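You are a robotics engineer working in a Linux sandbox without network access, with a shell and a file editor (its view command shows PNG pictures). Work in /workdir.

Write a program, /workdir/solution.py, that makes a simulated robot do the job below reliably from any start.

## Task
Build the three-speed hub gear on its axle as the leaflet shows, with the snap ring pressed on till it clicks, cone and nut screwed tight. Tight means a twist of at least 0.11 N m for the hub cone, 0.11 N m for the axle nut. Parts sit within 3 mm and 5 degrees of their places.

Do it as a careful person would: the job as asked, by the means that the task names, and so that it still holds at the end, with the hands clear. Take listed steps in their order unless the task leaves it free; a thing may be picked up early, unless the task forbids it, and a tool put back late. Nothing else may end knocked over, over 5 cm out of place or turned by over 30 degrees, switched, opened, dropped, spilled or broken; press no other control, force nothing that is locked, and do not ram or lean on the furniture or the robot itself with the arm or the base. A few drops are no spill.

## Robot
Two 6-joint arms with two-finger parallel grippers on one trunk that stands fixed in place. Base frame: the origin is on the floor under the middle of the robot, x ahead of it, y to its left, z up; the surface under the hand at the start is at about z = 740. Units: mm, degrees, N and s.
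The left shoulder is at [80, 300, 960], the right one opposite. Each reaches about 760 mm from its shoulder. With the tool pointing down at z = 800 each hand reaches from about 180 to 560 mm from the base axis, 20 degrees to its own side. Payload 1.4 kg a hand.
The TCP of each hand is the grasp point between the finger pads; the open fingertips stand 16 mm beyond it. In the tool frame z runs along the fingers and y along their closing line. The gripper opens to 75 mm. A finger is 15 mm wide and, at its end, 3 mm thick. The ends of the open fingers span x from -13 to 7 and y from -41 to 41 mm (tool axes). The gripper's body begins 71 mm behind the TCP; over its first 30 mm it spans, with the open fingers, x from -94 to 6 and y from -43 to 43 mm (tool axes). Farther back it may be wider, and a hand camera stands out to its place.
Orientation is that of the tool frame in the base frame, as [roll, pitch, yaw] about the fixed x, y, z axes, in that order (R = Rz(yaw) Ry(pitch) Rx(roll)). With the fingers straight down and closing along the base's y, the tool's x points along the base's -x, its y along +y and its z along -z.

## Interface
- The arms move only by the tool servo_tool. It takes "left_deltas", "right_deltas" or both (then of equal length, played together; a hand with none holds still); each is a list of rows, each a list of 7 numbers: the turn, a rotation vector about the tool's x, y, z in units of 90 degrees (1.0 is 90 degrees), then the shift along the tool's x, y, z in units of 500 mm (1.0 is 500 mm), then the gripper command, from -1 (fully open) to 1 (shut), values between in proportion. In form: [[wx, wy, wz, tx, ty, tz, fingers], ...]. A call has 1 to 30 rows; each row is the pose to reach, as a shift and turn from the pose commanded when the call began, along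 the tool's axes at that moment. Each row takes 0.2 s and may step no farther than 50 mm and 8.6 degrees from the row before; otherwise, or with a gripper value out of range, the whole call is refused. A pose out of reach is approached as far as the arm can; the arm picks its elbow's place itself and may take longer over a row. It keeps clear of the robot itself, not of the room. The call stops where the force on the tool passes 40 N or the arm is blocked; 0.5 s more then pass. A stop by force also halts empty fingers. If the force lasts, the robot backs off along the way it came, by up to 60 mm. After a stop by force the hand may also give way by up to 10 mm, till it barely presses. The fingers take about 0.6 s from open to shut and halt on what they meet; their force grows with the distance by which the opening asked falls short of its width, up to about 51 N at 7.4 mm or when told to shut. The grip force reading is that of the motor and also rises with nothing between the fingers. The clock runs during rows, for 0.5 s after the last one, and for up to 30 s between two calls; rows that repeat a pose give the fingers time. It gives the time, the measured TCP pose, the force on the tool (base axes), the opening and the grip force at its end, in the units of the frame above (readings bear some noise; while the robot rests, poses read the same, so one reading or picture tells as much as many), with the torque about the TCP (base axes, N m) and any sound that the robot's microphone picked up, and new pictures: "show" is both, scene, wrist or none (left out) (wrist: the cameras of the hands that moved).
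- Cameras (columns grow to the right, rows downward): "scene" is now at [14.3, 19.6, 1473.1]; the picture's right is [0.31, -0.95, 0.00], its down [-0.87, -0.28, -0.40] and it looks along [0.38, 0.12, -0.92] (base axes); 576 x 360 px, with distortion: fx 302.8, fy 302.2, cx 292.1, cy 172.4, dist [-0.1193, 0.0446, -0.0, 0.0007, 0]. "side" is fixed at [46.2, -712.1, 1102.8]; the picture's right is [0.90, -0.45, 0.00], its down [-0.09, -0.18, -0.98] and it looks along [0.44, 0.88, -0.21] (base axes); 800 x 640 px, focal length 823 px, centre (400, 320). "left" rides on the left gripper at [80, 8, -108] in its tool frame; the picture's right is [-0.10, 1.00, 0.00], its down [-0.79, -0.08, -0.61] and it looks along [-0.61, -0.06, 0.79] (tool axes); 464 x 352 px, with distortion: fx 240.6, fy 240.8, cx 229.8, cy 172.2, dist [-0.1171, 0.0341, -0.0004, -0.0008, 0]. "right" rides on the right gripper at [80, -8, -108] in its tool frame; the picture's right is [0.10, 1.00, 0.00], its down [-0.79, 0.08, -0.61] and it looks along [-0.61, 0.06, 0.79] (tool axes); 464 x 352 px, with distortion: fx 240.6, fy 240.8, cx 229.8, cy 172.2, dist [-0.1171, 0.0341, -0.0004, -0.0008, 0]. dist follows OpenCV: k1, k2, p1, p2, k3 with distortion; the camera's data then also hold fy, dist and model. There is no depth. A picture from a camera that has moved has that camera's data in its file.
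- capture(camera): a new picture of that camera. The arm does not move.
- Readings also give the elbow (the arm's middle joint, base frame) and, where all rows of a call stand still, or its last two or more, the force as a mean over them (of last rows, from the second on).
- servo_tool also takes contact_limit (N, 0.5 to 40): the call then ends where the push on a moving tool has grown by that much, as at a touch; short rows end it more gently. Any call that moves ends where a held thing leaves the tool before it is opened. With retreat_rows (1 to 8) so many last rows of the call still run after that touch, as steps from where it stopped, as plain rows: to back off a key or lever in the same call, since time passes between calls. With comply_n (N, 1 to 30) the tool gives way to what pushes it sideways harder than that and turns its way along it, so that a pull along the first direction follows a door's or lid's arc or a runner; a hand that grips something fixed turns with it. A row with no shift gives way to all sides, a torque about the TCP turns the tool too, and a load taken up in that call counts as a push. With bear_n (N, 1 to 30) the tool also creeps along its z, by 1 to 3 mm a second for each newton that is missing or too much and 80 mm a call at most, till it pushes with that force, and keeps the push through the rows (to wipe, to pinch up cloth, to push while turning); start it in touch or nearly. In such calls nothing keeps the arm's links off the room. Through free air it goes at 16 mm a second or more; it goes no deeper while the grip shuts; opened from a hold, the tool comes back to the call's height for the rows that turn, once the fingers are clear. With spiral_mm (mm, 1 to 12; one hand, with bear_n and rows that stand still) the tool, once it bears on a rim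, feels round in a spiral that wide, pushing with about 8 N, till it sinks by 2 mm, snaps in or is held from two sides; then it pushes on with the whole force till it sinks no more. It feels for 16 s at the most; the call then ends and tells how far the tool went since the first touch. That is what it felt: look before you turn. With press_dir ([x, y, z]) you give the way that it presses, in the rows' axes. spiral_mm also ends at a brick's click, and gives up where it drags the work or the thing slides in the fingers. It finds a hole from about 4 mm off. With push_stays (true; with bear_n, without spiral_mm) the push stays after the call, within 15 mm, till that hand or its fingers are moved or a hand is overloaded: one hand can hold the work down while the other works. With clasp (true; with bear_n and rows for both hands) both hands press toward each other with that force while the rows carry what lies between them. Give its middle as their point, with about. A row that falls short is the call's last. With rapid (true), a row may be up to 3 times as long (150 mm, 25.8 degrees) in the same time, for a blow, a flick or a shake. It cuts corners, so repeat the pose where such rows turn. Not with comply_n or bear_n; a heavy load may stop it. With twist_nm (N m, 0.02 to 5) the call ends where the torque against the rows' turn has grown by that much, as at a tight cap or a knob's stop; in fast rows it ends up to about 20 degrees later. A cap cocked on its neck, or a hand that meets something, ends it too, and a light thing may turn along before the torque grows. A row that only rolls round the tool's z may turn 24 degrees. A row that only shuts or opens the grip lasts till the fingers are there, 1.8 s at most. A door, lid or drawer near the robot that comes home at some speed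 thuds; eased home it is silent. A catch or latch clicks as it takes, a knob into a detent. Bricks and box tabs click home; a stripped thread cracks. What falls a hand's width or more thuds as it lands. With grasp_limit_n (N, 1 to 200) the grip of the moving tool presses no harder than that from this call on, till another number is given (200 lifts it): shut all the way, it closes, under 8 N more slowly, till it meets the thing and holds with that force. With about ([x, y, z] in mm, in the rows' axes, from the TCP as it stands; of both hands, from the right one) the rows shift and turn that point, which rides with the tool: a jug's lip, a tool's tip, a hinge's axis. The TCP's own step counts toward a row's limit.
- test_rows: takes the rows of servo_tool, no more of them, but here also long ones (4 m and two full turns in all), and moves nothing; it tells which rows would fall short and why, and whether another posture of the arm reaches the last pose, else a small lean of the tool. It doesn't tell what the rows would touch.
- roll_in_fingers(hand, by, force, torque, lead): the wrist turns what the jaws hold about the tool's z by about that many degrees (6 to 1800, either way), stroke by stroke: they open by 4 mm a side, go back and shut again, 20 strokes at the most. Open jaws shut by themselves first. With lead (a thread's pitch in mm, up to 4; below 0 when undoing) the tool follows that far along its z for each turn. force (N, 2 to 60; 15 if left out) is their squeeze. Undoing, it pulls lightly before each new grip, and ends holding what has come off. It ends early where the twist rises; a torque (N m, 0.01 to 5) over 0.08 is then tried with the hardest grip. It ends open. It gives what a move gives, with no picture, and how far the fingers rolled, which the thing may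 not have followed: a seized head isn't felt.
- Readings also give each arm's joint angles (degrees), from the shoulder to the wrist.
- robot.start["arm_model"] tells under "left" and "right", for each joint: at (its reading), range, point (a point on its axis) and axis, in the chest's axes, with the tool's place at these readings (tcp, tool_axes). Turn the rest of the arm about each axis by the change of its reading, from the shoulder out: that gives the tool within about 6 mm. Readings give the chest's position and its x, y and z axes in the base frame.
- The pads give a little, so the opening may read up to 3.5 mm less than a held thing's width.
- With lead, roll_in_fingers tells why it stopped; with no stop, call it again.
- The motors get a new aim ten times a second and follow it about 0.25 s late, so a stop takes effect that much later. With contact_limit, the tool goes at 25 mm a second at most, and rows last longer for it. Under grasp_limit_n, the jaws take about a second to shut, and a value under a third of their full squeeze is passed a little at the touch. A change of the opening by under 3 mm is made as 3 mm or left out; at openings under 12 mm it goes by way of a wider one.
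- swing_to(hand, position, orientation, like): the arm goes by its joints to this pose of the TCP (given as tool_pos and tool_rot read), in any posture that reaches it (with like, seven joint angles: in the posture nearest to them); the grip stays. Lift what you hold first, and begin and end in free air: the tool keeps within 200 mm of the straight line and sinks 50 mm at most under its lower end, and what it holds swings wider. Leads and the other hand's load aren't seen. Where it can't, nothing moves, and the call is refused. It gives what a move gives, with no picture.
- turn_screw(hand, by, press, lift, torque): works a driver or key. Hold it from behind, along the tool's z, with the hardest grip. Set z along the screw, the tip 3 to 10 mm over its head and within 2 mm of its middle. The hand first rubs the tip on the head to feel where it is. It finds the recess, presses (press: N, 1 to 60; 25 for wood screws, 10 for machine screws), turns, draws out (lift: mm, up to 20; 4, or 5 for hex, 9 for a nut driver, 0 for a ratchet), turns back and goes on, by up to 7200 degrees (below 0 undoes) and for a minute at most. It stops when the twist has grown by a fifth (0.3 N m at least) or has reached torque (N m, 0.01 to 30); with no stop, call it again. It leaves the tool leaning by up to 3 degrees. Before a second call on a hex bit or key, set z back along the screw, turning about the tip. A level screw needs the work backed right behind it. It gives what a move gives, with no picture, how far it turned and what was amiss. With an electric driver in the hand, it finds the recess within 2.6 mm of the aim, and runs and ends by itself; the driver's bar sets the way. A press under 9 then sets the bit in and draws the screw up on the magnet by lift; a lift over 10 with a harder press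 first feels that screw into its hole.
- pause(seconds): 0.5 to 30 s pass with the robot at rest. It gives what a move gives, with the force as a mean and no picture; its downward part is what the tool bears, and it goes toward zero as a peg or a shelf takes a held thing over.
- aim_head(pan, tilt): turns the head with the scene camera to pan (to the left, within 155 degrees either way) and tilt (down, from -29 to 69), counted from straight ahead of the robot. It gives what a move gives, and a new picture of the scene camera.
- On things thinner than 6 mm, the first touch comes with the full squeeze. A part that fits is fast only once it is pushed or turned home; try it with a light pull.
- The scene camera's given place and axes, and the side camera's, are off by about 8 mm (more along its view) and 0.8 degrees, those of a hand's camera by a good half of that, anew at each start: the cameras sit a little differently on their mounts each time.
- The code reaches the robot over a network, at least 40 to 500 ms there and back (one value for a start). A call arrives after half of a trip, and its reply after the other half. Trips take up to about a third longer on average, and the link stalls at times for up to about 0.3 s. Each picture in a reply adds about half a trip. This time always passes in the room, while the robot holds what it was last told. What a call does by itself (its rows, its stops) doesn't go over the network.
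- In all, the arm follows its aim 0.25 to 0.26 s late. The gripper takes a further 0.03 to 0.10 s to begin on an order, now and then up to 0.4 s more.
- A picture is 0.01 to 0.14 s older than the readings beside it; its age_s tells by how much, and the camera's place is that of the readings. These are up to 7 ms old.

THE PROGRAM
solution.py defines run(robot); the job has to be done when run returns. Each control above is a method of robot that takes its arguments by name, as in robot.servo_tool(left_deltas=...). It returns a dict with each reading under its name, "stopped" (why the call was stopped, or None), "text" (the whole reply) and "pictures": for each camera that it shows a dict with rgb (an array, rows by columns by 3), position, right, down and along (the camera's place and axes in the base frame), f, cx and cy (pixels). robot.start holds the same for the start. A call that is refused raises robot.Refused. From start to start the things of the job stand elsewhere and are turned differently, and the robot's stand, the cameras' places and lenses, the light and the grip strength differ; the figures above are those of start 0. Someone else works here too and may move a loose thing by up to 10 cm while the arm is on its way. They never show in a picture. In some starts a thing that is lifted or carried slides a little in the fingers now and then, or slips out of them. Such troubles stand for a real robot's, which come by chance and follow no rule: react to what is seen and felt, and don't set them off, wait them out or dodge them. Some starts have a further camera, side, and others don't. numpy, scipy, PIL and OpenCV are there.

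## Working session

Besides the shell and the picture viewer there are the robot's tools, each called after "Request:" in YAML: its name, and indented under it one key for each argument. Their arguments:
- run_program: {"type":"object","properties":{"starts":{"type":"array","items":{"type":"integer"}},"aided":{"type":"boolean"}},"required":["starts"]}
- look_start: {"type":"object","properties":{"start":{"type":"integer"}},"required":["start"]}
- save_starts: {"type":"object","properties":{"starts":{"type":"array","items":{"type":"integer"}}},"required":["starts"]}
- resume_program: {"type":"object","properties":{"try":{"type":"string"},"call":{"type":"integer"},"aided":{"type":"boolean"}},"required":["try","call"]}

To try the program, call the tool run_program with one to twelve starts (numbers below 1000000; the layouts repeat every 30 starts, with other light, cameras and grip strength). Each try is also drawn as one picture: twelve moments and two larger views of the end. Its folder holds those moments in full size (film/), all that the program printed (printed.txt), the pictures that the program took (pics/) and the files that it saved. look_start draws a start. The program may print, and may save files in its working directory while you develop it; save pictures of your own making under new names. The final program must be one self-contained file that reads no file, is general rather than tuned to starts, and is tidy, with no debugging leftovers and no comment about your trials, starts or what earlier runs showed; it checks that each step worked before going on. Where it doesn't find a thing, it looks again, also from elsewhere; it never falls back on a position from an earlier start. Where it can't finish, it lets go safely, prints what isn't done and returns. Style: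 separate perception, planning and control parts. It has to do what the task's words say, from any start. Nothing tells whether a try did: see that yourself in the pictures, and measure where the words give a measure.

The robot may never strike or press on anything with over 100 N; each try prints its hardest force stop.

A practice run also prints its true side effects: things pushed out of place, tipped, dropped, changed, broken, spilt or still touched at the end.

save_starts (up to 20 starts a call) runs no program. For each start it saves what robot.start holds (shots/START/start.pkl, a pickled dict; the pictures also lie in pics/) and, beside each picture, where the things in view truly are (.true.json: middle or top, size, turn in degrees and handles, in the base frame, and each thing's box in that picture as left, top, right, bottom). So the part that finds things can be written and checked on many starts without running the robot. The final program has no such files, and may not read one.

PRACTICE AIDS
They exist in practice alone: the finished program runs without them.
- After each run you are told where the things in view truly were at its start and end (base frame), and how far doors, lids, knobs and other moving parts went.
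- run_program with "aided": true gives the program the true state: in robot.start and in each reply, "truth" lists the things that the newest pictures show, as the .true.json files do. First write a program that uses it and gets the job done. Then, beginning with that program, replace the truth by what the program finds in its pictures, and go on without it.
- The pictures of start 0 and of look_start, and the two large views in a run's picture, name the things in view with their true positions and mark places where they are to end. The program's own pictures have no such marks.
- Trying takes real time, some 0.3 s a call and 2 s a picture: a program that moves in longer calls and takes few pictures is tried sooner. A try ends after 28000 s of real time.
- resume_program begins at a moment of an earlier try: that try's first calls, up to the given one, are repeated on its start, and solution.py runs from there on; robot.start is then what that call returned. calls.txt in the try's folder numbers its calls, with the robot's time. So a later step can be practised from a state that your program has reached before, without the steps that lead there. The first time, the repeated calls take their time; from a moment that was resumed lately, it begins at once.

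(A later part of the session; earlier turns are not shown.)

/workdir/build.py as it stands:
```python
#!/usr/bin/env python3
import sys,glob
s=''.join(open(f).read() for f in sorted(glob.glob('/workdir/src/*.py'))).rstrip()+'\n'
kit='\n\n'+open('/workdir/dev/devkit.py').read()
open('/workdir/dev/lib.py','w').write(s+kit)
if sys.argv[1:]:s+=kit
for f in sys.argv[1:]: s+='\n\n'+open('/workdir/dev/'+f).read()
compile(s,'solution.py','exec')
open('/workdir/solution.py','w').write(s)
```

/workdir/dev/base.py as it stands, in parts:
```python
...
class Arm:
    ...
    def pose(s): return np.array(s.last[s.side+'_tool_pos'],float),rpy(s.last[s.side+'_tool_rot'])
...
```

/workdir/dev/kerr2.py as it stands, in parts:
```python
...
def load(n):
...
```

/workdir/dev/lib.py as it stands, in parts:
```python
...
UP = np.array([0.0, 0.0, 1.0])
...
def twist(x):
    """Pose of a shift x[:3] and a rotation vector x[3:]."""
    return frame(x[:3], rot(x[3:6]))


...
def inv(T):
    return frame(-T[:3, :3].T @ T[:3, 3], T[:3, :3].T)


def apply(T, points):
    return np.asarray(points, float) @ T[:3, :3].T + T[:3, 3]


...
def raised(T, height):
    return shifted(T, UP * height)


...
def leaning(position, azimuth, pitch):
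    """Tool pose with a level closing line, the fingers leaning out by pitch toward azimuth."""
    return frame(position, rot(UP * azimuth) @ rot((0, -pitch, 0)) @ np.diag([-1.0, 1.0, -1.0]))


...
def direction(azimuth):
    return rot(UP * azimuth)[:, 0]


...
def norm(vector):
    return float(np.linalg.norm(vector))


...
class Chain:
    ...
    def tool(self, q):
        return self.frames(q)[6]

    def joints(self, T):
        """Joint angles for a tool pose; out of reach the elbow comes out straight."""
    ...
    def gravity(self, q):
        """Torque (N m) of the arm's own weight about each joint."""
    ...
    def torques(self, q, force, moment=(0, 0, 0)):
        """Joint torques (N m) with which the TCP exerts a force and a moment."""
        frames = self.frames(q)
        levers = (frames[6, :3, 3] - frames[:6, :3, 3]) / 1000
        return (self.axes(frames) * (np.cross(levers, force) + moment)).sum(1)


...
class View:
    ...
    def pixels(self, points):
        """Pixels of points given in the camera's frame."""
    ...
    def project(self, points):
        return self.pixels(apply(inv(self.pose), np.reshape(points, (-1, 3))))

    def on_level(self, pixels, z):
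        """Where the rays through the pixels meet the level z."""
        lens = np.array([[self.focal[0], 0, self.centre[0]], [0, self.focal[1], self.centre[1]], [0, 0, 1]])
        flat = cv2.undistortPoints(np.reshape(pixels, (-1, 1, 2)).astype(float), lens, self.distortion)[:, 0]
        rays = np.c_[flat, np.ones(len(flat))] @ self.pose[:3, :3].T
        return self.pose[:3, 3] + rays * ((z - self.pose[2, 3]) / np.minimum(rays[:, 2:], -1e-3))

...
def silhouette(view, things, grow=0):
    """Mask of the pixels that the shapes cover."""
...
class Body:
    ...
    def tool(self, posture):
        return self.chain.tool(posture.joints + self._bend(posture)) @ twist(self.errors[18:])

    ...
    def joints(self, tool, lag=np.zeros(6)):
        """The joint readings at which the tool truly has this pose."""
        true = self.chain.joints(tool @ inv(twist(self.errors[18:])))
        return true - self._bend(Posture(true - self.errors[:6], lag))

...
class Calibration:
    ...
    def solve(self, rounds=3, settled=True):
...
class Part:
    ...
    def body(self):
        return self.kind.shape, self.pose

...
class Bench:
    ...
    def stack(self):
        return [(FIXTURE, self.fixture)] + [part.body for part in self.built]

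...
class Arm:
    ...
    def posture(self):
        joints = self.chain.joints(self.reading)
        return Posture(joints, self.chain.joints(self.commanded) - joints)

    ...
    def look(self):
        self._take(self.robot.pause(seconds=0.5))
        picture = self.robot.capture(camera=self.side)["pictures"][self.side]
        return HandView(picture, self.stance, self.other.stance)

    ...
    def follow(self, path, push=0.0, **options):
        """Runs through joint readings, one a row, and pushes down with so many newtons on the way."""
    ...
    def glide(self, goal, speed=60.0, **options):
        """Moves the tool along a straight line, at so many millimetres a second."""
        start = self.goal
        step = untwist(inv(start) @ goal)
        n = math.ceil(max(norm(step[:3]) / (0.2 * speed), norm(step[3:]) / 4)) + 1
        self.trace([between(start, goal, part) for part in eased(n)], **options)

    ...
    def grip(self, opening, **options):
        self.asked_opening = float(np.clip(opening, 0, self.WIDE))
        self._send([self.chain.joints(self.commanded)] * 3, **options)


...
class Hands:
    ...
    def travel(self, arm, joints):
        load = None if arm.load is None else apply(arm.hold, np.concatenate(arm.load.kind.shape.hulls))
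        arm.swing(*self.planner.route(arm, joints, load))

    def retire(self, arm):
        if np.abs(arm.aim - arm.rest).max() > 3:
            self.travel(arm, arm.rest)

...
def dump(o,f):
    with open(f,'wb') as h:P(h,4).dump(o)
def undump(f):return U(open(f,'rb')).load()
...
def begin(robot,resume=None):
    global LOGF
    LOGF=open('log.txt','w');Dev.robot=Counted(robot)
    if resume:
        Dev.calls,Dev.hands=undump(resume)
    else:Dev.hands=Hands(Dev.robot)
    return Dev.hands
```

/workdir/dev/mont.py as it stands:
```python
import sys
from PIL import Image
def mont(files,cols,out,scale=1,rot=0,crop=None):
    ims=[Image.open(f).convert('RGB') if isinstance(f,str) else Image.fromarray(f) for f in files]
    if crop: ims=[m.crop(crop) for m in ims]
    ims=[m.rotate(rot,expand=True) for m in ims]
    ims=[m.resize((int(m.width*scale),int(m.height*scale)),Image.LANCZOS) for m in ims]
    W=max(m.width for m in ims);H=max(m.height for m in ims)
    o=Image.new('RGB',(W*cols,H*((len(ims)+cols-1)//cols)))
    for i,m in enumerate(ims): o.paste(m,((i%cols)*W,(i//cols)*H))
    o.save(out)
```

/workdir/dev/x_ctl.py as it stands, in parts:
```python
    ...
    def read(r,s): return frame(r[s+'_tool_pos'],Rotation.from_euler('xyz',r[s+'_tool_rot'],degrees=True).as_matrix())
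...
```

View /workdir/pics/a.png

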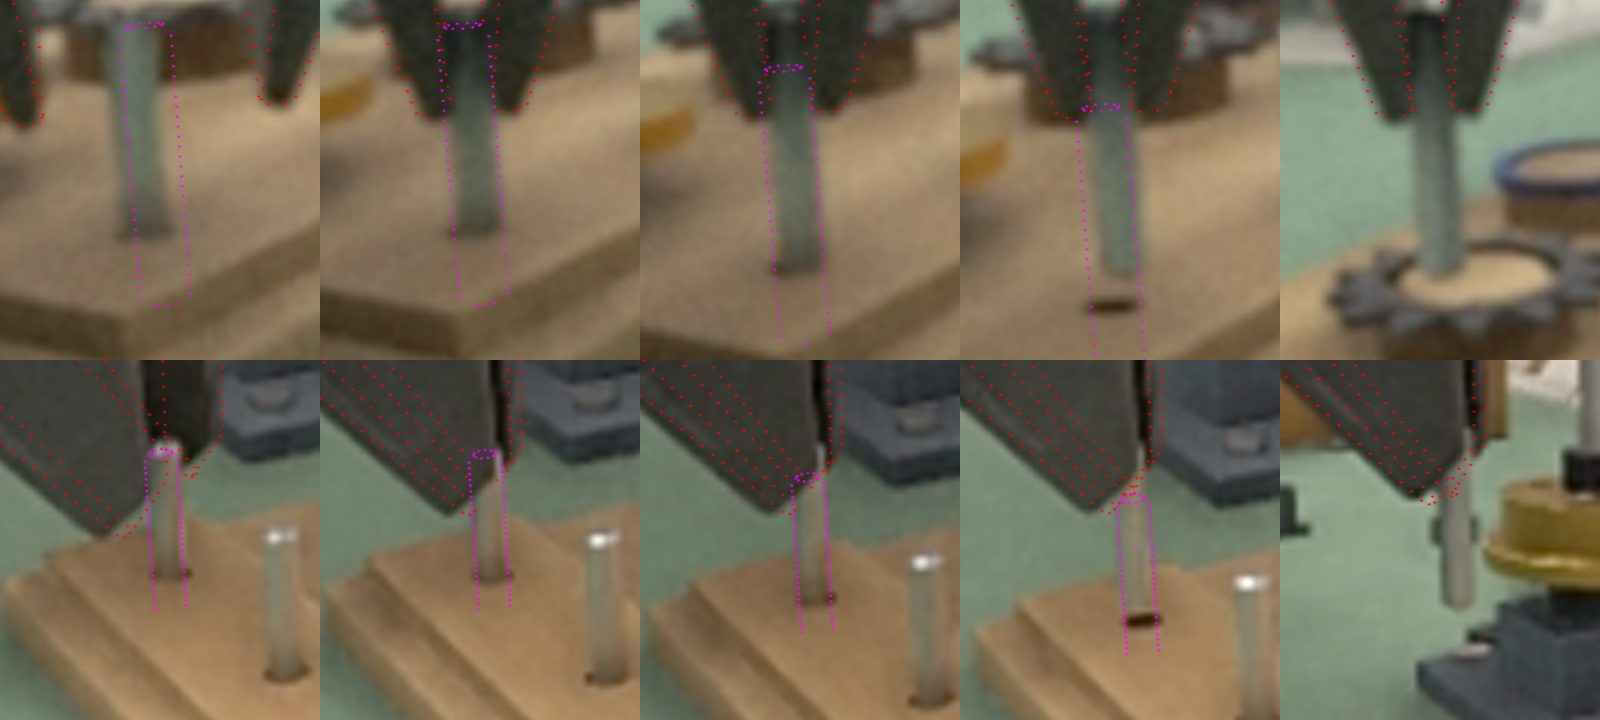

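```bash
cd /workdir/dev; cat truecam.py kerr2.py kin.py; ls *.pkl; python3 - <<'E'
import pickle
st,L=pickle.load(open('../runs/014_start0/log.pkl','rb'))
print({k:v for k,v in L[0][3].items() if k not in('pictures',)})
E
```

```text
from kin import *
from scipy.optimize import least_squares
def corners(t,mode):
    sx,sy,sz=np.array(t['size'])/2
    if mode=='box': P=np.array([[a*sx,b*sy,c*sz] for a in(-1,1) for b in(-1,1) for c in(-1,1)])
    else:
        a=np.linspace(0,2*np.pi,24,endpoint=False); P=np.r_[np.c_[sx*np.cos(a),sy*np.sin(a),0*a+sz],np.c_[sx*np.cos(a),sy*np.sin(a),0*a-sz]]
    return P@rv([0,0,t['yaw']]).T+t['centre']
def moved(p,x):
    R=camR(p); q=dict(p); R2=R@rv(x[:3]); q['position']=np.array(p['position'])+R@x[3:6]
    q['right'],q['down'],q['along']=R2.T; return q
def truecam(p,things,mode='box'):
    H,W=p['rgb'].shape[:2]
    T=[t for t in things if 'box' in t and not t['tilt']]
    C=[corners(t,mode) for t in T]; B=np.array([t['box'] for t in T],float)
    if len(T)<3: return None
    ok=(B>1)&(B<np.array([W,H,W,H])-2)
    def res(x):
        q=moved(p,x); o=[]
        for c in C:
            uv=project(q,c); o.append(np.r_[uv.min(0),uv.max(0)])
        return (np.array(o)-B)[ok]
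    r=least_squares(res,np.zeros(6),loss='soft_l1',f_scale=.7)
    return moved(p,r.x),r.x,r.fun,len(T)
if __name__=='__main__':
    np.set_printoptions(precision=1,suppress=True,linewidth=200)
    for mode in('box','cyl'):
      for i in range(3):
        s=pickle.load(open(f'../shots/{i}/start.pkl','rb'))
        for c in ('scene','left','right'):
            th=json.load(open(f'../shots/{i}/pics/000_{c}.true.json'))['things']
            o=truecam(s['pictures'][c],th,mode)
            if o: print(mode,i,c,o[1],o[3],np.abs(o[2]).mean().round(2),np.median(np.abs(o[2])).round(2))
from vis import *
import pickle,sys
from kin import Kin,rpy
from scipy.optimize import least_squares
from scipy.spatial.transform import Rotation as Rot
np.set_printoptions(precision=2,suppress=True,linewidth=200)
d,R=pickle.load(open('fix1.pkl','rb'))
def fkv(k,Q):
    N=len(Q);T=np.tile(np.eye(4),(N,1,1));Ts=[]
    for i in range(6):
        M=np.tile(np.eye(4),(N,1,1));M[:,:3,:3]=Rot.from_rotvec(np.radians(Q[:,i]-k.at[i])[:,None]*k.ax[i]).as_matrix();M[:,:3,3]=k.pt[i]-M[:,:3,:3]@k.pt[i]
        T=T@M;Ts.append(T)
    return T@frame(k.p0,k.R0),Ts
def grav(k,Q):
    T,Ts=fkv(k,Q);coms=[k.pt[0],(k.pt[1]+k.pt[2])/2,(k.pt[2]+k.pt[3])/2,(k.pt[3]+k.pt[4])/2,k.pt[5],k.pt[5]+[0,0,-45]];ms=[.1,1.47,.98,.47,.4,.7]
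    C=[t[:,:3,:3]@c+t[:,:3,3] for t,c in zip(Ts,coms)];out=[]
    for i in range(6):
        a=Ts[i][:,:3,:3]@k.ax[i];p=Ts[i][:,:3,:3]@k.pt[i]+Ts[i][:,:3,3]
        out.append(sum((np.cross(C[j]-p,[0,0,-9.81e-3*ms[j]])*a).sum(1) for j in range(i,6)))
    return np.array(out).T
def tw(E): return np.c_[E[:,:3,3],np.degrees(Rot.from_matrix(E[:,:3,:3]).as_rotvec())]
def load(n):
  s,L=pickle.load(open(f'../runs/008_start{n}/log.pkl','rb'));A={}
  for side in('left','right'):
    k=Kin(s,side);O=[]
    for m,i,T,H,q,c in R:
        if m==n and L[i]['side']==side and q>.6:
            r=L[i]['r'];tool=frame(r[side+'_tool_pos'],rpy(r[side+'_tool_rot']));v=View(r['pictures'][side])
            qq=k.ik(tool[:3,3],tool[:3,:3],np.array(r[side+'_joint angles'])[k.idx])[0]
            qc=k.ik(*L[i]['cmd'],qq)[0]
            O.append((qq,tool,inv(tool)@v.T,T,np.linalg.cholesky(np.linalg.inv(np.linalg.inv(H+1e-3*np.eye(6))*.25+np.diag([.04]*3+[.0025]*3))).T,qc-qq))
    Q,tool,M,T,W,lag=map(np.array,zip(*O));M=M[0]@twist(tw(inv(M[0])@M).mean(0))
    A[side]=(k,Q,M,T,W,lag,grav(k,Q))
  return A
SIG=dict(off=[3]*6,mount=[5]*3+[.5]*3,flex=[1e-3,.2,.2,.5,.5,.5],back=[.5]*6,gain=[1]*6,base=[2]*3+[.3]*3,tip=[3]*3+[2]*3,sg=[.5]*6,sin=[.5]*6,cos=[.5]*6)
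def solve(A,F,terms,show=False):
    def res(x,raw=False):
        out=[];j=4
        for side,(k,Q,M,T,W,lag,G) in A.items():
            P={t:np.zeros(6) for t in SIG}
            for t in terms:P[t]=x[j:j+6]*SIG[t];j+=6
            dq=P['off']+P['flex']*G+P['back']*np.tanh(lag/.15)+P['gain']*(Q-k.at)/57+P['sg']*np.tanh(G/.05)+P['sin']*np.sin(np.radians(Q)*2)+P['cos']*np.cos(np.radians(Q)*2)
            B=frame(k.pt[0]);C=B@twist(P['base'])@inv(B)@fkv(k,Q+dq)[0]@twist(P['tip'])@M@twist(P['mount'])
            T2=T.copy();T2[:,:3,3]*=1+x[3]/100
            e=tw(np.linalg.inv(C@T2)@upright(x[0],x[1],740,x[2]))
            out.append(e if raw else np.einsum('nij,nj->ni',W,e))
        return np.concatenate(out) if raw else np.r_[np.concatenate(out).ravel(),x[3:]]
    r=least_squares(res,np.r_[F,0,0,np.zeros(12*len(terms))],loss='soft_l1')
    print(terms,'cost %.0f'%r.cost,res(r.x,True).std(0),r.x[:4])
    if show:
        for i,t in enumerate(terms):print('   ',t,r.x[4+6*i:10+6*i]*SIG[t],r.x[4+6*(i+len(terms)):10+6*(i+len(terms))]*SIG[t])
if __name__=='__main__':
  for n,F in((22,(410,80)),(3,(414,-71)),(10,(464,81))):
    A=load(n);print(n)
    for ex in([],['flex'],['back'],['gain'],['base'],['sg']):solve(A,F,['off','mount']+ex)
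    solve(A,F,['off','mount','flex','back','gain','base','sg'],True)
from base import *
class Kin:
    def __init__(s,start,side):
        m=start['arm_model'][side]; s.side=side
        s.idx=[0,1,3,4,5,6]
        s.at=np.array(m['at'])[s.idx]; s.rng=np.array(m['range'])[s.idx]
        c=np.array([0,0,960.])
        s.pt=np.array(m['point'])[s.idx]+c; s.ax=np.array(m['axis'])[s.idx]; s.ax/=np.linalg.norm(s.ax,axis=1)[:,None]
        s.p0=np.array(m['tcp'])+c; u,_,v=np.linalg.svd(np.array(m['tool_axes']).T); s.R0=u@v
    def fk(s,q,jac=False):
        R=np.eye(3);t=np.zeros(3);A=[];P=[]
        for i in range(6):
            A.append(R@s.ax[i]);P.append(R@s.pt[i]+t)
            Ri=cv2.Rodrigues(s.ax[i]*np.radians(q[i]-s.at[i]))[0]
            t=t+R@(s.pt[i]-Ri@s.pt[i]);R=R@Ri
        p=R@s.p0+t;R=R@s.R0
        if jac: return p,R,np.array(A),np.array(P)
        return p,R
    def ik(s,p,R,q=None):
        q=s.at.copy() if q is None else np.array(q,float)
        for it in range(60):
            pp,RR,A,P=s.fk(q,True)
            e=np.r_[p-pp,200*cv2.Rodrigues(R@RR.T)[0].ravel()]
            if np.linalg.norm(e)<.05: return q,0
            J=np.c_[np.cross(A,pp-P),200*A].T
            d=np.degrees(np.linalg.solve(J.T@J+25*np.eye(6),J.T@e))
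            d*=min(1,20/np.abs(d).max())
            q=np.clip(q+d,s.rng[:,0]+2,s.rng[:,1]-2)
        return q,np.linalg.norm(e)
fix0.pkl
fix1.pkl
fixtures.pkl
tray.pkl
{'stopped': None, 'text': 'clock: 6.0\nleft_tool_pos: [229.6, 471.1, 943.7]\nleft_tool_rot: [179.9, -9.8, -134.7]\nleft_wrist_force: [2.0, 1.7, 0.0]\nleft_mean force: [2.18, 1.77, 0.52]\nleft_wrist_torque: [0.01, 0.04, 0.0]\nleft_opening: 75.0\nleft_gripper_force: 0.0\nleft_joint angles: [-45.2, 12.4, 0.0, 101.6, 75.8, 90.1, 0.1]\nleft_elbow: [114.1, 354.1, 1217.9]\nright_tool_pos: [388.9, -389.3, 958.6]\nright_tool_rot: [-179.7, -0.1, 165.5]\nright_wrist_force: [-0.4, -0.5, -0.9]\nright_mean force: [-0.84, -0.06, -1.22]\nright_wrist_torque: [-0.01, -0.03, 0.05]\nright_opening: 75.0\nright_gripper_force: 0.1\nright_joint angles: [-15.0, 25.3, 0.0, 78.4, 76.4, 90.3, -0.5]\nright_elbow: [188.2, -334.0, 1199.1]\nchest position: [0.1, -0.2, 960.0]\nchest axes: [[1.0, 0.0, 0.0], [0.0, 1.0, 0.0], [0.0, 0.0, 1.0]]\nhead pan, tilt: [18.0, 66.2]', 'clock': 6.0, 'left_tool_pos': [229.6, 471.1, 943.7], 'left_tool_rot': [179.9, -9.8, -134.7], 'left_wrist_force': [2.0, 1.7, 0.0], 'left_mean force': [2.18, 1.77, 0.52], 'left_wrist_torque': [0.01, 0.04, 0.0], 'left_opening': 75.0, 'left_gripper_force': 0.0, 'left_joint angles': [-45.2, 12.4, 0.0, 101.6, 75.8, 90.1, 0.1], 'left_elbow': [114.1, 354.1, 1217.9], 'right_tool_pos': [388.9, -389.3, 958.6], 'right_tool_rot': [-179.7, -0.1, 165.5], 'right_wrist_force': [-0.4, -0.5, -0.9], 'right_mean force': [-0.84, -0.06, -1.22], 'right_wrist_torque': [-0.01, -0.03, 0.05], 'right_opening': 75.0, 'right_gripper_force': 0.1, 'right_joint angles': [-15.0, 25.3, 0.0, 78.4, 76.4, 90.3, -0.5], 'right_elbow': [188.2, -334.0, 1199.1], 'chest position': [0.1, -0.2, 960.0], 'chest axes':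 [[1.0, 0.0, 0.0], [0.0, 1.0, 0.0], [0.0, 0.0, 1.0]], 'head pan, tilt': [18.0, 66.2]}
```

```bash
cd /workdir; cat > dev/x6.py <<'E'
def run(robot):
    h=begin(robot,'/workdir/runs/015_start0/cp_cage.pkl');b=h.bench;arm=h.arms[0];arm.trim[:]=0
    arm.glide(raised(arm.tool,100));arm.grip(75);h.retire(arm.other)
    q=arm.body.joints(leaning(b.axle+UP*130-direction(-40)*60,-40,35));h.travel(arm,q);S=[]
    for j in(0,4,3,5,1,2):
        for d in(1.5,-.1,-.1,-.15,-.15,-.3,-.7,.1,.1,.15,.15,.3,-.8)if j in(0,4,3) else(1.5,-.2,-.4,-.9,.2,.4,-.6):
            q1=q+np.eye(6)[j]*d;arm.follow([q+(q1-q)*k/3 for k in(1,2,3)]);q=q1
            v=arm.look();S.append((j,v,arm.reply['left_mean force'],arm.reply['left_wrist_torque']))
    dump(S,'S.pkl')
E
./build.py x6.py
```

```text
(no output)
```

Request:
resume_program:
  try: "015_start0"
  call: 160

```text
start 0: the program ran to its end; ended at 413 s after 184 calls; force stops 0; side effects: none; picture: runs/022_start0/film.png
truly, at the start (base frame, mm): planet cage middle [369.0, 134.0, 749.0], turned -79.0 degrees; pinion pin middle [384.0, -37.0, 764.0], turned -88.0 degrees; planet pinion middle [455.0, 141.0, 745.0], turned 22.0 degrees; pinion pin middle [385.0, -77.0, 764.0], turned -88.0 degrees; planet pinion middle [498.0, 298.0, 745.0], turned 144.0 degrees; pinion pin middle [387.0, -117.0, 764.0], turned -88.0 degrees; planet pinion middle [307.0, 232.0, 745.0], turned 96.0 degrees; cage plate middle [441.0, -50.0, 762.0], turned -48.0 degrees; sliding clutch middle [444.0, 341.0, 749.0], turned 67.0 degrees; gear ring middle [308.0, 426.0, 760.0], turned -89.0 degrees; clutch spring middle [626.0, -198.0, 749.0], turned -124.0 degrees; pawl middle [251.0, -50.0, 747.0], turned -121.0 degrees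; pawl middle [488.0, 14.0, 742.0], turned 155.0 degrees; ball ring middle [590.0, 136.0, 750.0], turned -142.0 degrees; sprocket driver middle [613.0, 18.0, 754.0], turned 65.0 degrees; sprocket middle [464.0, -134.0, 762.0], turned -78.0 degrees
truly, at the end (base frame, mm): planet cage middle [458.0, 80.0, 791.0], turned -79.0 degrees; pinion pin middle [384.0, -37.0, 764.0], turned -88.0 degrees; planet pinion middle [455.0, 141.0, 745.0], turned 22.0 degrees; pinion pin middle [385.0, -77.0, 764.0], turned -88.0 degrees; planet pinion middle [498.0, 298.0, 745.0], turned 144.0 degrees; pinion pin middle [387.0, -117.0, 764.0], turned -88.0 degrees; planet pinion middle [307.0, 232.0, 745.0], turned 96.0 degrees; cage plate middle [441.0, -50.0, 762.0], turned -48.0 degrees; sliding clutch middle [444.0, 341.0, 749.0], turned 67.0 degrees; gear ring middle [308.0, 426.0, 760.0], turned -89.0 degrees; clutch spring middle [626.0, -198.0, 749.0], turned -124.0 degrees; pawl middle [251.0, -50.0, 747.0], turned -121.0 degrees; pawl middle [488.0, 14.0, 742.0], turned 155.0 degrees; ball ring middle [590.0, 136.0, 750.0], turned -142.0 degrees; sprocket driver middle [613.0, 18.0, 754.0], turned 65.0 degrees; sprocket middle [464.0, -134.0, 762.0], turned -78.0 degrees
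```

```bash
cd /workdir/dev; cat > /tmp/a.py <<'E'
import sys;sys.path.insert(0,'/workdir/dev')
from dv import *
from scipy.optimize import least_squares
from scipy.sparse import lil_matrix
S=undump('../runs/022_start0/S.pkl');V=[s[1] for s in S];body=V[0].own.body
G=[cv2.GaussianBlur(cv2.cvtColor(v.rgb,cv2.COLOR_RGB2GRAY),(0,0),.7) for v in V]
G=[np.clip((g-g.mean())/g.std()*50+120,0,255).astype(np.uint8) for g in G]
v0=V[0];mask=np.uint8(~silhouette(v0,v0.blockers,25));mask[:25]=mask[-25:]=0;mask[:,:30]=mask[:,-30:]=0
p0=cv2.goodFeaturesToTrack(G[0],150,.02,9,mask=mask)[:,0];X0=v0.on_level(p0,750);d=np.linalg.norm(X0-v0.pose[:3,3],axis=1);ray=(X0-v0.pose[:3,3])/d[:,None];d=np.minimum(d,500)
obs=[]
for v,g in zip(V,G):
    guess=v.project(v0.pose[:3,3]+ray*d[:,None]).astype(np.float32)
    p,st,err=cv2.calcOpticalFlowPyrLK(G[0],g,p0,guess,winSize=(13,13),maxLevel=1,flags=cv2.OPTFLOW_USE_INITIAL_FLOW);obs.append(p)
N=len(V);M=len(p0);bend=body.errors[:6]
def cam(i,dq):return body.chain.tool(V[i].own.posture.joints+bend+body.errors[6:12]*body.chain.gravity(V[i].own.posture.joints)+dq)@twist(body.errors[18:])@body.mount
X=apply(cam(0,np.zeros(6))@inv(v0.pose),v0.pose[:3,3]+ray*d[:,None]);DQ=np.zeros((N,6));X1=X.copy()
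for it in range(8):
    A=np.zeros((6*N+3*M,)*2);bb=np.zeros(6*N+3*M);R=[]
    for i in range(N):
        C=cam(i,DQ[i]);pr=lambda C,X:V[i].pixels(apply(inv(C),X));u=pr(C,X);r=obs[i]-u;w=1/(1+(np.linalg.norm(r,axis=1)/(2 if it<2 else .3))**2)**2/.15**2;R.append(np.median(np.abs(r)))
        Jq=np.stack([(pr(cam(i,DQ[i]+.01*e),X)-u)/.01 for e in np.eye(6)],2);Jx=np.stack([(pr(C,X+.1*e)-u)/.1 for e in np.eye(3)],2)
        a=slice(6*i,6*i+6);A[a,a]+=np.einsum('n,nki,nkj',w,Jq,Jq);bb[a]+=np.einsum('n,nki,nk',w,Jq,r)
        B=np.einsum('n,nki,nkj->inj',w,Jq,Jx).reshape(6,-1);A[a,6*N:]+=B;A[6*N:,a]+=B.T
        for m in range(M):c=slice(6*N+3*m,6*N+3*m+3);A[c,c]+=w[m]*Jx[m].T@Jx[m]
        bb[6*N:]+=np.einsum('n,nki,nk->ni',w,Jx,r).ravel()
    pri=np.r_[np.tile(1/np.array([.1,.05,.05,.15,.15,.15])**2,N),np.full(3*M,1/100**2)]
    s=np.linalg.solve(A+np.diag(pri),bb-pri*np.r_[DQ.ravel(),(X-X1).ravel()]);DQ+=s[:6*N].reshape(N,6);X+=s[6*N:].reshape(M,3)
print(np.mean(R),M)
for i,(j,v,f,t) in enumerate(S):
    q=v.own.posture.joints;tau=body.chain.torques(q,np.array(f),np.array(t))
    print(j,'q %.2f'%q[j],'lag %5.2f tau %5.2f'%(v.own.posture.lag[j],tau[j]),'dq %5.2f'%DQ[i,j],DQ[i])
E
python3 /tmp/a.py
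```

```text
0.06720316114157576 126
0 q -23.88 lag  0.00 tau -0.10 dq -0.16 [-0.16 -0.08  0.04 -0.03 -0.07 -0.09]
0 q -24.12 lag  0.06 tau  0.05 dq  0.06 [ 0.06 -0.09  0.02  0.01 -0.    0.02]
0 q -24.27 lag  0.11 tau  0.08 dq  0.14 [ 0.14 -0.07  0.    0.02  0.03  0.06]
0 q -24.23 lag -0.08 tau -0.01 dq -0.05 [-0.05 -0.05 -0.06  0.12 -0.09 -0.05]
0 q -24.35 lag -0.11 tau  0.11 dq  0.06 [ 0.06 -0.05 -0.02  0.04 -0.05 -0.04]
0 q -24.59 lag -0.17 tau  0.15 dq  0.10 [ 0.1   0.02 -0.04  0.05 -0.09 -0.03]
0 q -25.33 lag -0.13 tau  0.12 dq  0.13 [ 0.13  0.   -0.   -0.   -0.13 -0.07]
0 q -25.23 lag -0.05 tau -0.02 dq  0.03 [ 0.03 -0.   -0.02  0.06 -0.04  0.01]
0 q -25.17 lag -0.01 tau -0.12 dq -0.04 [-0.04 -0.    0.03 -0.01 -0.08 -0.04]
0 q -25.15 lag  0.12 tau -0.05 dq -0.05 [-0.05  0.04 -0.03 -0.01 -0.   -0.02]
0 q -24.94 lag  0.06 tau -0.10 dq -0.14 [-0.14  0.05  0.03 -0.09  0.02 -0.02]
0 q -24.61 lag  0.03 tau -0.08 dq -0.19 [-0.19  0.08 -0.07  0.01  0.03  0.03]
0 q -25.37 lag -0.09 tau  0.15 dq  0.16 [ 0.16  0.04  0.03 -0.07 -0.05 -0.04]
4 q 9.76 lag  0.67 tau -0.04 dq -0.05 [ 0.15 -0.    0.05 -0.06 -0.05  0.03]
4 q 9.76 lag -0.24 tau  0.01 dq -0.03 [ 0.03 -0.06  0.08 -0.07 -0.03  0.01]
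4 q 9.70 lag -0.37 tau  0.01 dq  0.04 [ 0.11  0.   -0.04  0.03  0.04  0.01]
4 q 9.74 lag -0.56 tau -0.06 dq -0.00 [ 0.03 -0.02  0.05 -0.07 -0.   -0.02]
4 q 9.37 lag -0.34 tau -0.04 dq  0.02 [ 0.12  0.05 -0.02 -0.02  0.02 -0.07]
4 q 9.14 lag -0.41 tau  0.07 dq  0.03 [ 0.05  0.02 -0.05  0.04  0.03 -0.08]
4 q 8.38 lag -0.35 tau  0.02 dq  0.04 [ 0.04  0.03 -0.02 -0.01  0.04 -0.07]
4 q 8.49 lag  0.43 tau -0.14 dq -0.06 [ 0.12  0.02  0.   -0.01 -0.06 -0.04]
4 q 8.89 lag  0.24 tau -0.00 dq -0.12 [-0.18  0.03  0.02 -0.06 -0.12 -0.  ]
4 q 8.92 lag  0.36 tau -0.04 dq -0.14 [-0.13  0.01 -0.01 -0.02 -0.14 -0.05]
4 q 8.87 lag  0.55 tau -0.01 dq -0.10 [-0.14  0.04  0.02 -0.07 -0.1   0.01]
4 q 9.44 lag  0.29 tau  0.05 dq -0.13 [-0.18  0.04  0.02 -0.09 -0.13 -0.06]
4 q 8.54 lag -0.51 tau  0.05 dq  0.02 [-0.07 -0.03  0.04 -0.04  0.02 -0.04]
3 q 27.94 lag  0.73 tau -0.11 dq -0.06 [-0.02  0.05 -0.05 -0.06  0.01 -0.08]
3 q 27.90 lag -0.14 tau -0.50 dq -0.09 [-0.    0.12 -0.03 -0.09  0.1   0.01]
3 q 27.82 lag -0.56 tau  0.01 dq  0.04 [ 0.03  0.09 -0.08  0.04  0.06  0.04]
3 q 27.83 lag -0.72 tau -0.04 dq  0.04 [ 0.02  0.08 -0.06  0.04  0.05  0.04]
3 q 27.67 lag -0.71 tau -0.53 dq -0.06 [-0.17  0.03  0.03 -0.06 -0.09 -0.07]
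3 q 27.02 lag -0.35 tau -0.55 dq  0.04 [ 0.01  0.07 -0.04  0.04  0.   -0.08]
3 q 26.81 lag -0.85 tau  0.61 dq -0.03 [-0.04 -0.09  0.07 -0.03 -0.01 -0.03]
3 q 26.65 lag  0.21 tau  0.17 dq -0.06 [ 0.   -0.02  0.05 -0.06  0.11  0.  ]
3 q 26.75 lag  0.61 tau  0.36 dq  0.02 [-0.17  0.01 -0.04  0.02 -0.04 -0.04]
3 q 26.75 lag  0.76 tau -0.23 dq  0.03 [-0.19  0.03 -0.06  0.03 -0.06 -0.07]
3 q 26.79 lag  0.88 tau -0.18 dq  0.00 [-0.04  0.07 -0.05  0.   -0.03 -0.04]
3 q 27.15 lag  0.82 tau -0.20 dq -0.02 [-0.2   0.07 -0.09 -0.02 -0.12 -0.08]
3 q 26.53 lag -0.56 tau  0.01 dq  0.11 [ 0.11 -0.02 -0.03  0.11  0.11  0.07]
5 q 14.70 lag  0.43 tau -0.04 dq -0.01 [-0.05 -0.04  0.01  0.11  0.05 -0.01]
5 q 14.63 lag -0.70 tau  0.02 dq  0.07 [ 0.01 -0.01 -0.02  0.06  0.03  0.07]
5 q 14.11 lag -0.58 tau  0.01 dq  0.06 [-0.06 -0.03  0.01  0.02  0.07  0.06]
5 q 13.10 lag -0.47 tau  0.06 dq  0.12 [ 0.17 -0.12  0.05  0.08  0.15  0.12]
5 q 13.46 lag  0.37 tau -0.09 dq -0.03 [-0.   -0.03  0.03  0.05 -0.03 -0.03]
5 q 13.76 lag  0.47 tau -0.02 dq  0.01 [-0.05 -0.02  0.03  0.02  0.06  0.01]
5 q 13.17 lag -0.54 tau  0.02 dq  0.13 [ 0.01 -0.12  0.04  0.07  0.06  0.13]
1 q 14.89 lag  0.28 tau -0.38 dq -0.17 [ 0.14 -0.17  0.06  0.01  0.1   0.06]
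1 q 14.53 lag -0.11 tau -0.00 dq -0.03 [ 0.12 -0.03  0.05  0.04  0.16  0.12]
1 q 14.12 lag -0.10 tau  0.03 dq  0.01 [0.08 0.01 0.02 0.04 0.09 0.08]
1 q 13.37 lag -0.25 tau -0.04 dq  0.01 [0.1  0.01 0.03 0.02 0.07 0.11]
1 q 13.55 lag  0.32 tau -0.13 dq -0.08 [ 0.05 -0.08 -0.01  0.04 -0.    0.03]
1 q 13.98 lag  0.29 tau  0.08 dq -0.09 [-0.06 -0.09  0.01  0.02 -0.04  0.03]
1 q 13.23 lag -0.11 tau  0.39 dq  0.04 [0.08 0.04 0.03 0.04 0.01 0.05]
2 q 107.82 lag  0.08 tau  0.38 dq -0.02 [-0.05  0.06 -0.02 -0.12 -0.02 -0.06]
2 q 107.46 lag  0.19 tau -0.79 dq  0.02 [ 0.06  0.02  0.02 -0.11  0.07  0.08]
2 q 107.00 lag  0.25 tau -0.15 dq -0.01 [ 0.05  0.   -0.01  0.01  0.09  0.09]
2 q 106.79 lag -0.45 tau  0.73 dq  0.04 [ 0.09 -0.    0.04  0.03  0.    0.03]
2 q 106.88 lag -0.27 tau -0.70 dq  0.01 [0.02 0.02 0.01 0.02 0.02 0.  ]
2 q 107.31 lag -0.31 tau -0.90 dq -0.03 [-0.01  0.08 -0.03 -0.05  0.09  0.07]
2 q 106.68 lag -0.34 tau  0.53 dq  0.04 [-0.02  0.01  0.04 -0.01 -0.04  0.01]
```

```bash
cd /workdir/dev; python3 - <<'E'
s=open('/tmp/a.py').read();s=s[:s.index('for i,(j,v,f,t) in')]
s+='''
tau=np.array([body.chain.torques(v.own.posture.joints,np.array(f),np.array(t)) for j,v,f,t in S]);tf=np.array([body.chain.torques(v.own.posture.joints,np.array(f)) for j,v,f,t in S]);lag=np.array([v.own.posture.lag for v in V]);Q=np.array([v.own.posture.joints for v in V])
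pickle.dump((DQ,tau,tf,lag,Q,np.array([s[2] for s in S]),np.array([s[3] for s in S])),open('/tmp/dq.pkl','wb'))
'''
exec(s)
E
cat > /tmp/b.py <<'E'
import pickle,numpy as np,sys
sys.path.insert(0,'/workdir/dev')
np.set_printoptions(precision=3,suppress=True,linewidth=200)
DQ,tau,tf,lag,Q,F,M=pickle.load(open('/tmp/dq.pkl','rb'))
play=np.zeros_like(Q)
for i in range(1,len(Q)):play[i]=np.clip(play[i-1]+(Q[i]-Q[i-1])/.1,-1,1)
for j in range(6):
    out=f'j{j+1} sd {DQ[:,j].std():.3f}'
    for name,x in(('lag',np.tanh(lag[:,j]/.15)),('tau',tau[:,j]),('tf',tf[:,j]),('tanh',np.tanh(tau[:,j]/.15)),('play',play[:,j]),('tau1',tau[:,0])):
        c=np.polyfit(x,DQ[:,j],1);out+=f' | {name} {c[0]:.2f} {(DQ[:,j]-np.polyval(c,x)).std():.3f}'
    print(out)
print(F.std(0),M.std(0),np.corrcoef(lag.T,tau.T)[:6,6:])
E
python3 /tmp/b.py
```

```text
0.06720316114157576 126
j1 sd 0.101 | lag 0.11 0.088 | tau 0.72 0.073 | tf 0.69 0.072 | tanh 0.14 0.070 | play -0.12 0.058 | tau1 0.72 0.073
j2 sd 0.057 | lag -0.00 0.057 | tau -0.03 0.056 | tf -0.02 0.056 | tanh -0.01 0.056 | play -0.03 0.052 | tau1 -0.01 0.057
j3 sd 0.040 | lag 0.01 0.039 | tau 0.02 0.038 | tf 0.02 0.038 | tanh 0.01 0.038 | play -0.02 0.037 | tau1 0.03 0.040
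j4 sd 0.054 | lag -0.02 0.052 | tau 0.01 0.054 | tf 0.01 0.054 | tanh 0.00 0.054 | play -0.05 0.044 | tau1 0.08 0.053
j5 sd 0.071 | lag -0.04 0.064 | tau -0.11 0.071 | tf -0.70 0.064 | tanh -0.02 0.071 | play -0.08 0.040 | tau1 0.22 0.068
j6 sd 0.058 | lag -0.04 0.046 | tau 0.65 0.050 | tf 0.70 0.055 | tanh 0.10 0.050 | play -0.06 0.037 | tau1 0.16 0.056
[1.492 0.729 0.572] [0.031 0.036 0.032] [[ 0.322  0.088 -0.031 -0.049 -0.231  0.281]
 [-0.264 -0.14   0.093  0.16   0.231 -0.163]
 [ 0.19  -0.057  0.065  0.075 -0.114  0.048]
 [-0.271  0.035  0.047  0.02   0.166 -0.167]
 [ 0.033  0.171  0.067  0.037 -0.331 -0.088]
 [-0.153  0.154  0.117  0.094  0.107 -0.552]]
```

```bash
cat >> /tmp/b.py <<'E'
print()
for j in range(6):
    out=f'j{j+1}'
    for b in(.03,.05,.08,.12,.16,.2):
        p=np.zeros(len(Q));p[0]=b if j==0 else 0
        for i in range(1,len(Q)):p[i]=np.clip(p[i-1]+Q[i,j]-Q[i-1,j],-b,b)
        c=np.polyfit(p,DQ[:,j],1);A=np.c_[p,np.tanh(tau[:,j]/.15) if j<3 else np.tanh(lag[:,j]/.15),p*0+1];k=np.linalg.lstsq(A,DQ[:,j],rcond=None)[0]
        out+=f' | {b}: {c[0]:.2f} {(DQ[:,j]-np.polyval(c,p)).std():.3f} ({k[0]:.2f} {k[1]:.2f} {(DQ[:,j]-A@k).std():.3f})'
    print(out)
E
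python3 /tmp/b.py | tail -6
```

```text
j1 | 0.03: -2.41 0.075 (-1.29 0.10 0.064) | 0.05: -1.71 0.068 (-1.11 0.08 0.059) | 0.08: -1.29 0.057 (-0.98 0.06 0.051) | 0.12: -1.10 0.051 (-0.91 0.04 0.049) | 0.16: -0.94 0.051 (-0.78 0.04 0.048) | 0.2: -0.83 0.055 (-0.64 0.05 0.051)
j2 | 0.03: -0.87 0.052 (-0.89 -0.01 0.051) | 0.05: -0.72 0.050 (-0.75 -0.01 0.049) | 0.08: -0.44 0.051 (-0.46 -0.01 0.050) | 0.12: -0.37 0.051 (-0.38 -0.01 0.050) | 0.16: -0.38 0.049 (-0.39 -0.01 0.048) | 0.2: -0.32 0.049 (-0.32 -0.01 0.048)
j3 | 0.03: -0.53 0.037 (-0.44 0.01 0.036) | 0.05: -0.35 0.037 (-0.29 0.01 0.036) | 0.08: -0.21 0.037 (-0.18 0.01 0.036) | 0.12: -0.15 0.037 (-0.13 0.01 0.036) | 0.16: -0.11 0.038 (-0.10 0.01 0.036) | 0.2: -0.08 0.038 (-0.08 0.01 0.036)
j4 | 0.03: -0.89 0.048 (-0.81 -0.01 0.047) | 0.05: -0.66 0.047 (-0.61 -0.01 0.047) | 0.08: -0.59 0.044 (-0.63 0.00 0.044) | 0.12: -0.41 0.045 (-0.43 0.00 0.045) | 0.16: -0.32 0.046 (-0.32 -0.00 0.046) | 0.2: -0.24 0.047 (-0.24 -0.00 0.047)
j5 | 0.03: -1.66 0.056 (-1.61 -0.04 0.048) | 0.05: -1.23 0.050 (-1.17 -0.04 0.043) | 0.08: -0.94 0.043 (-0.89 -0.03 0.037) | 0.12: -0.73 0.039 (-0.68 -0.01 0.038) | 0.16: -0.54 0.042 (-0.53 -0.00 0.042) | 0.2: -0.42 0.045 (-0.42 -0.00 0.045)
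j6 | 0.03: -1.59 0.040 (-1.28 -0.03 0.034) | 0.05: -1.11 0.036 (-0.92 -0.02 0.033) | 0.08: -0.78 0.034 (-0.70 -0.01 0.034) | 0.12: -0.49 0.039 (-0.40 -0.02 0.038) | 0.16: -0.41 0.043 (-0.29 -0.02 0.041) | 0.2: -0.34 0.043 (-0.24 -0.02 0.042)
```

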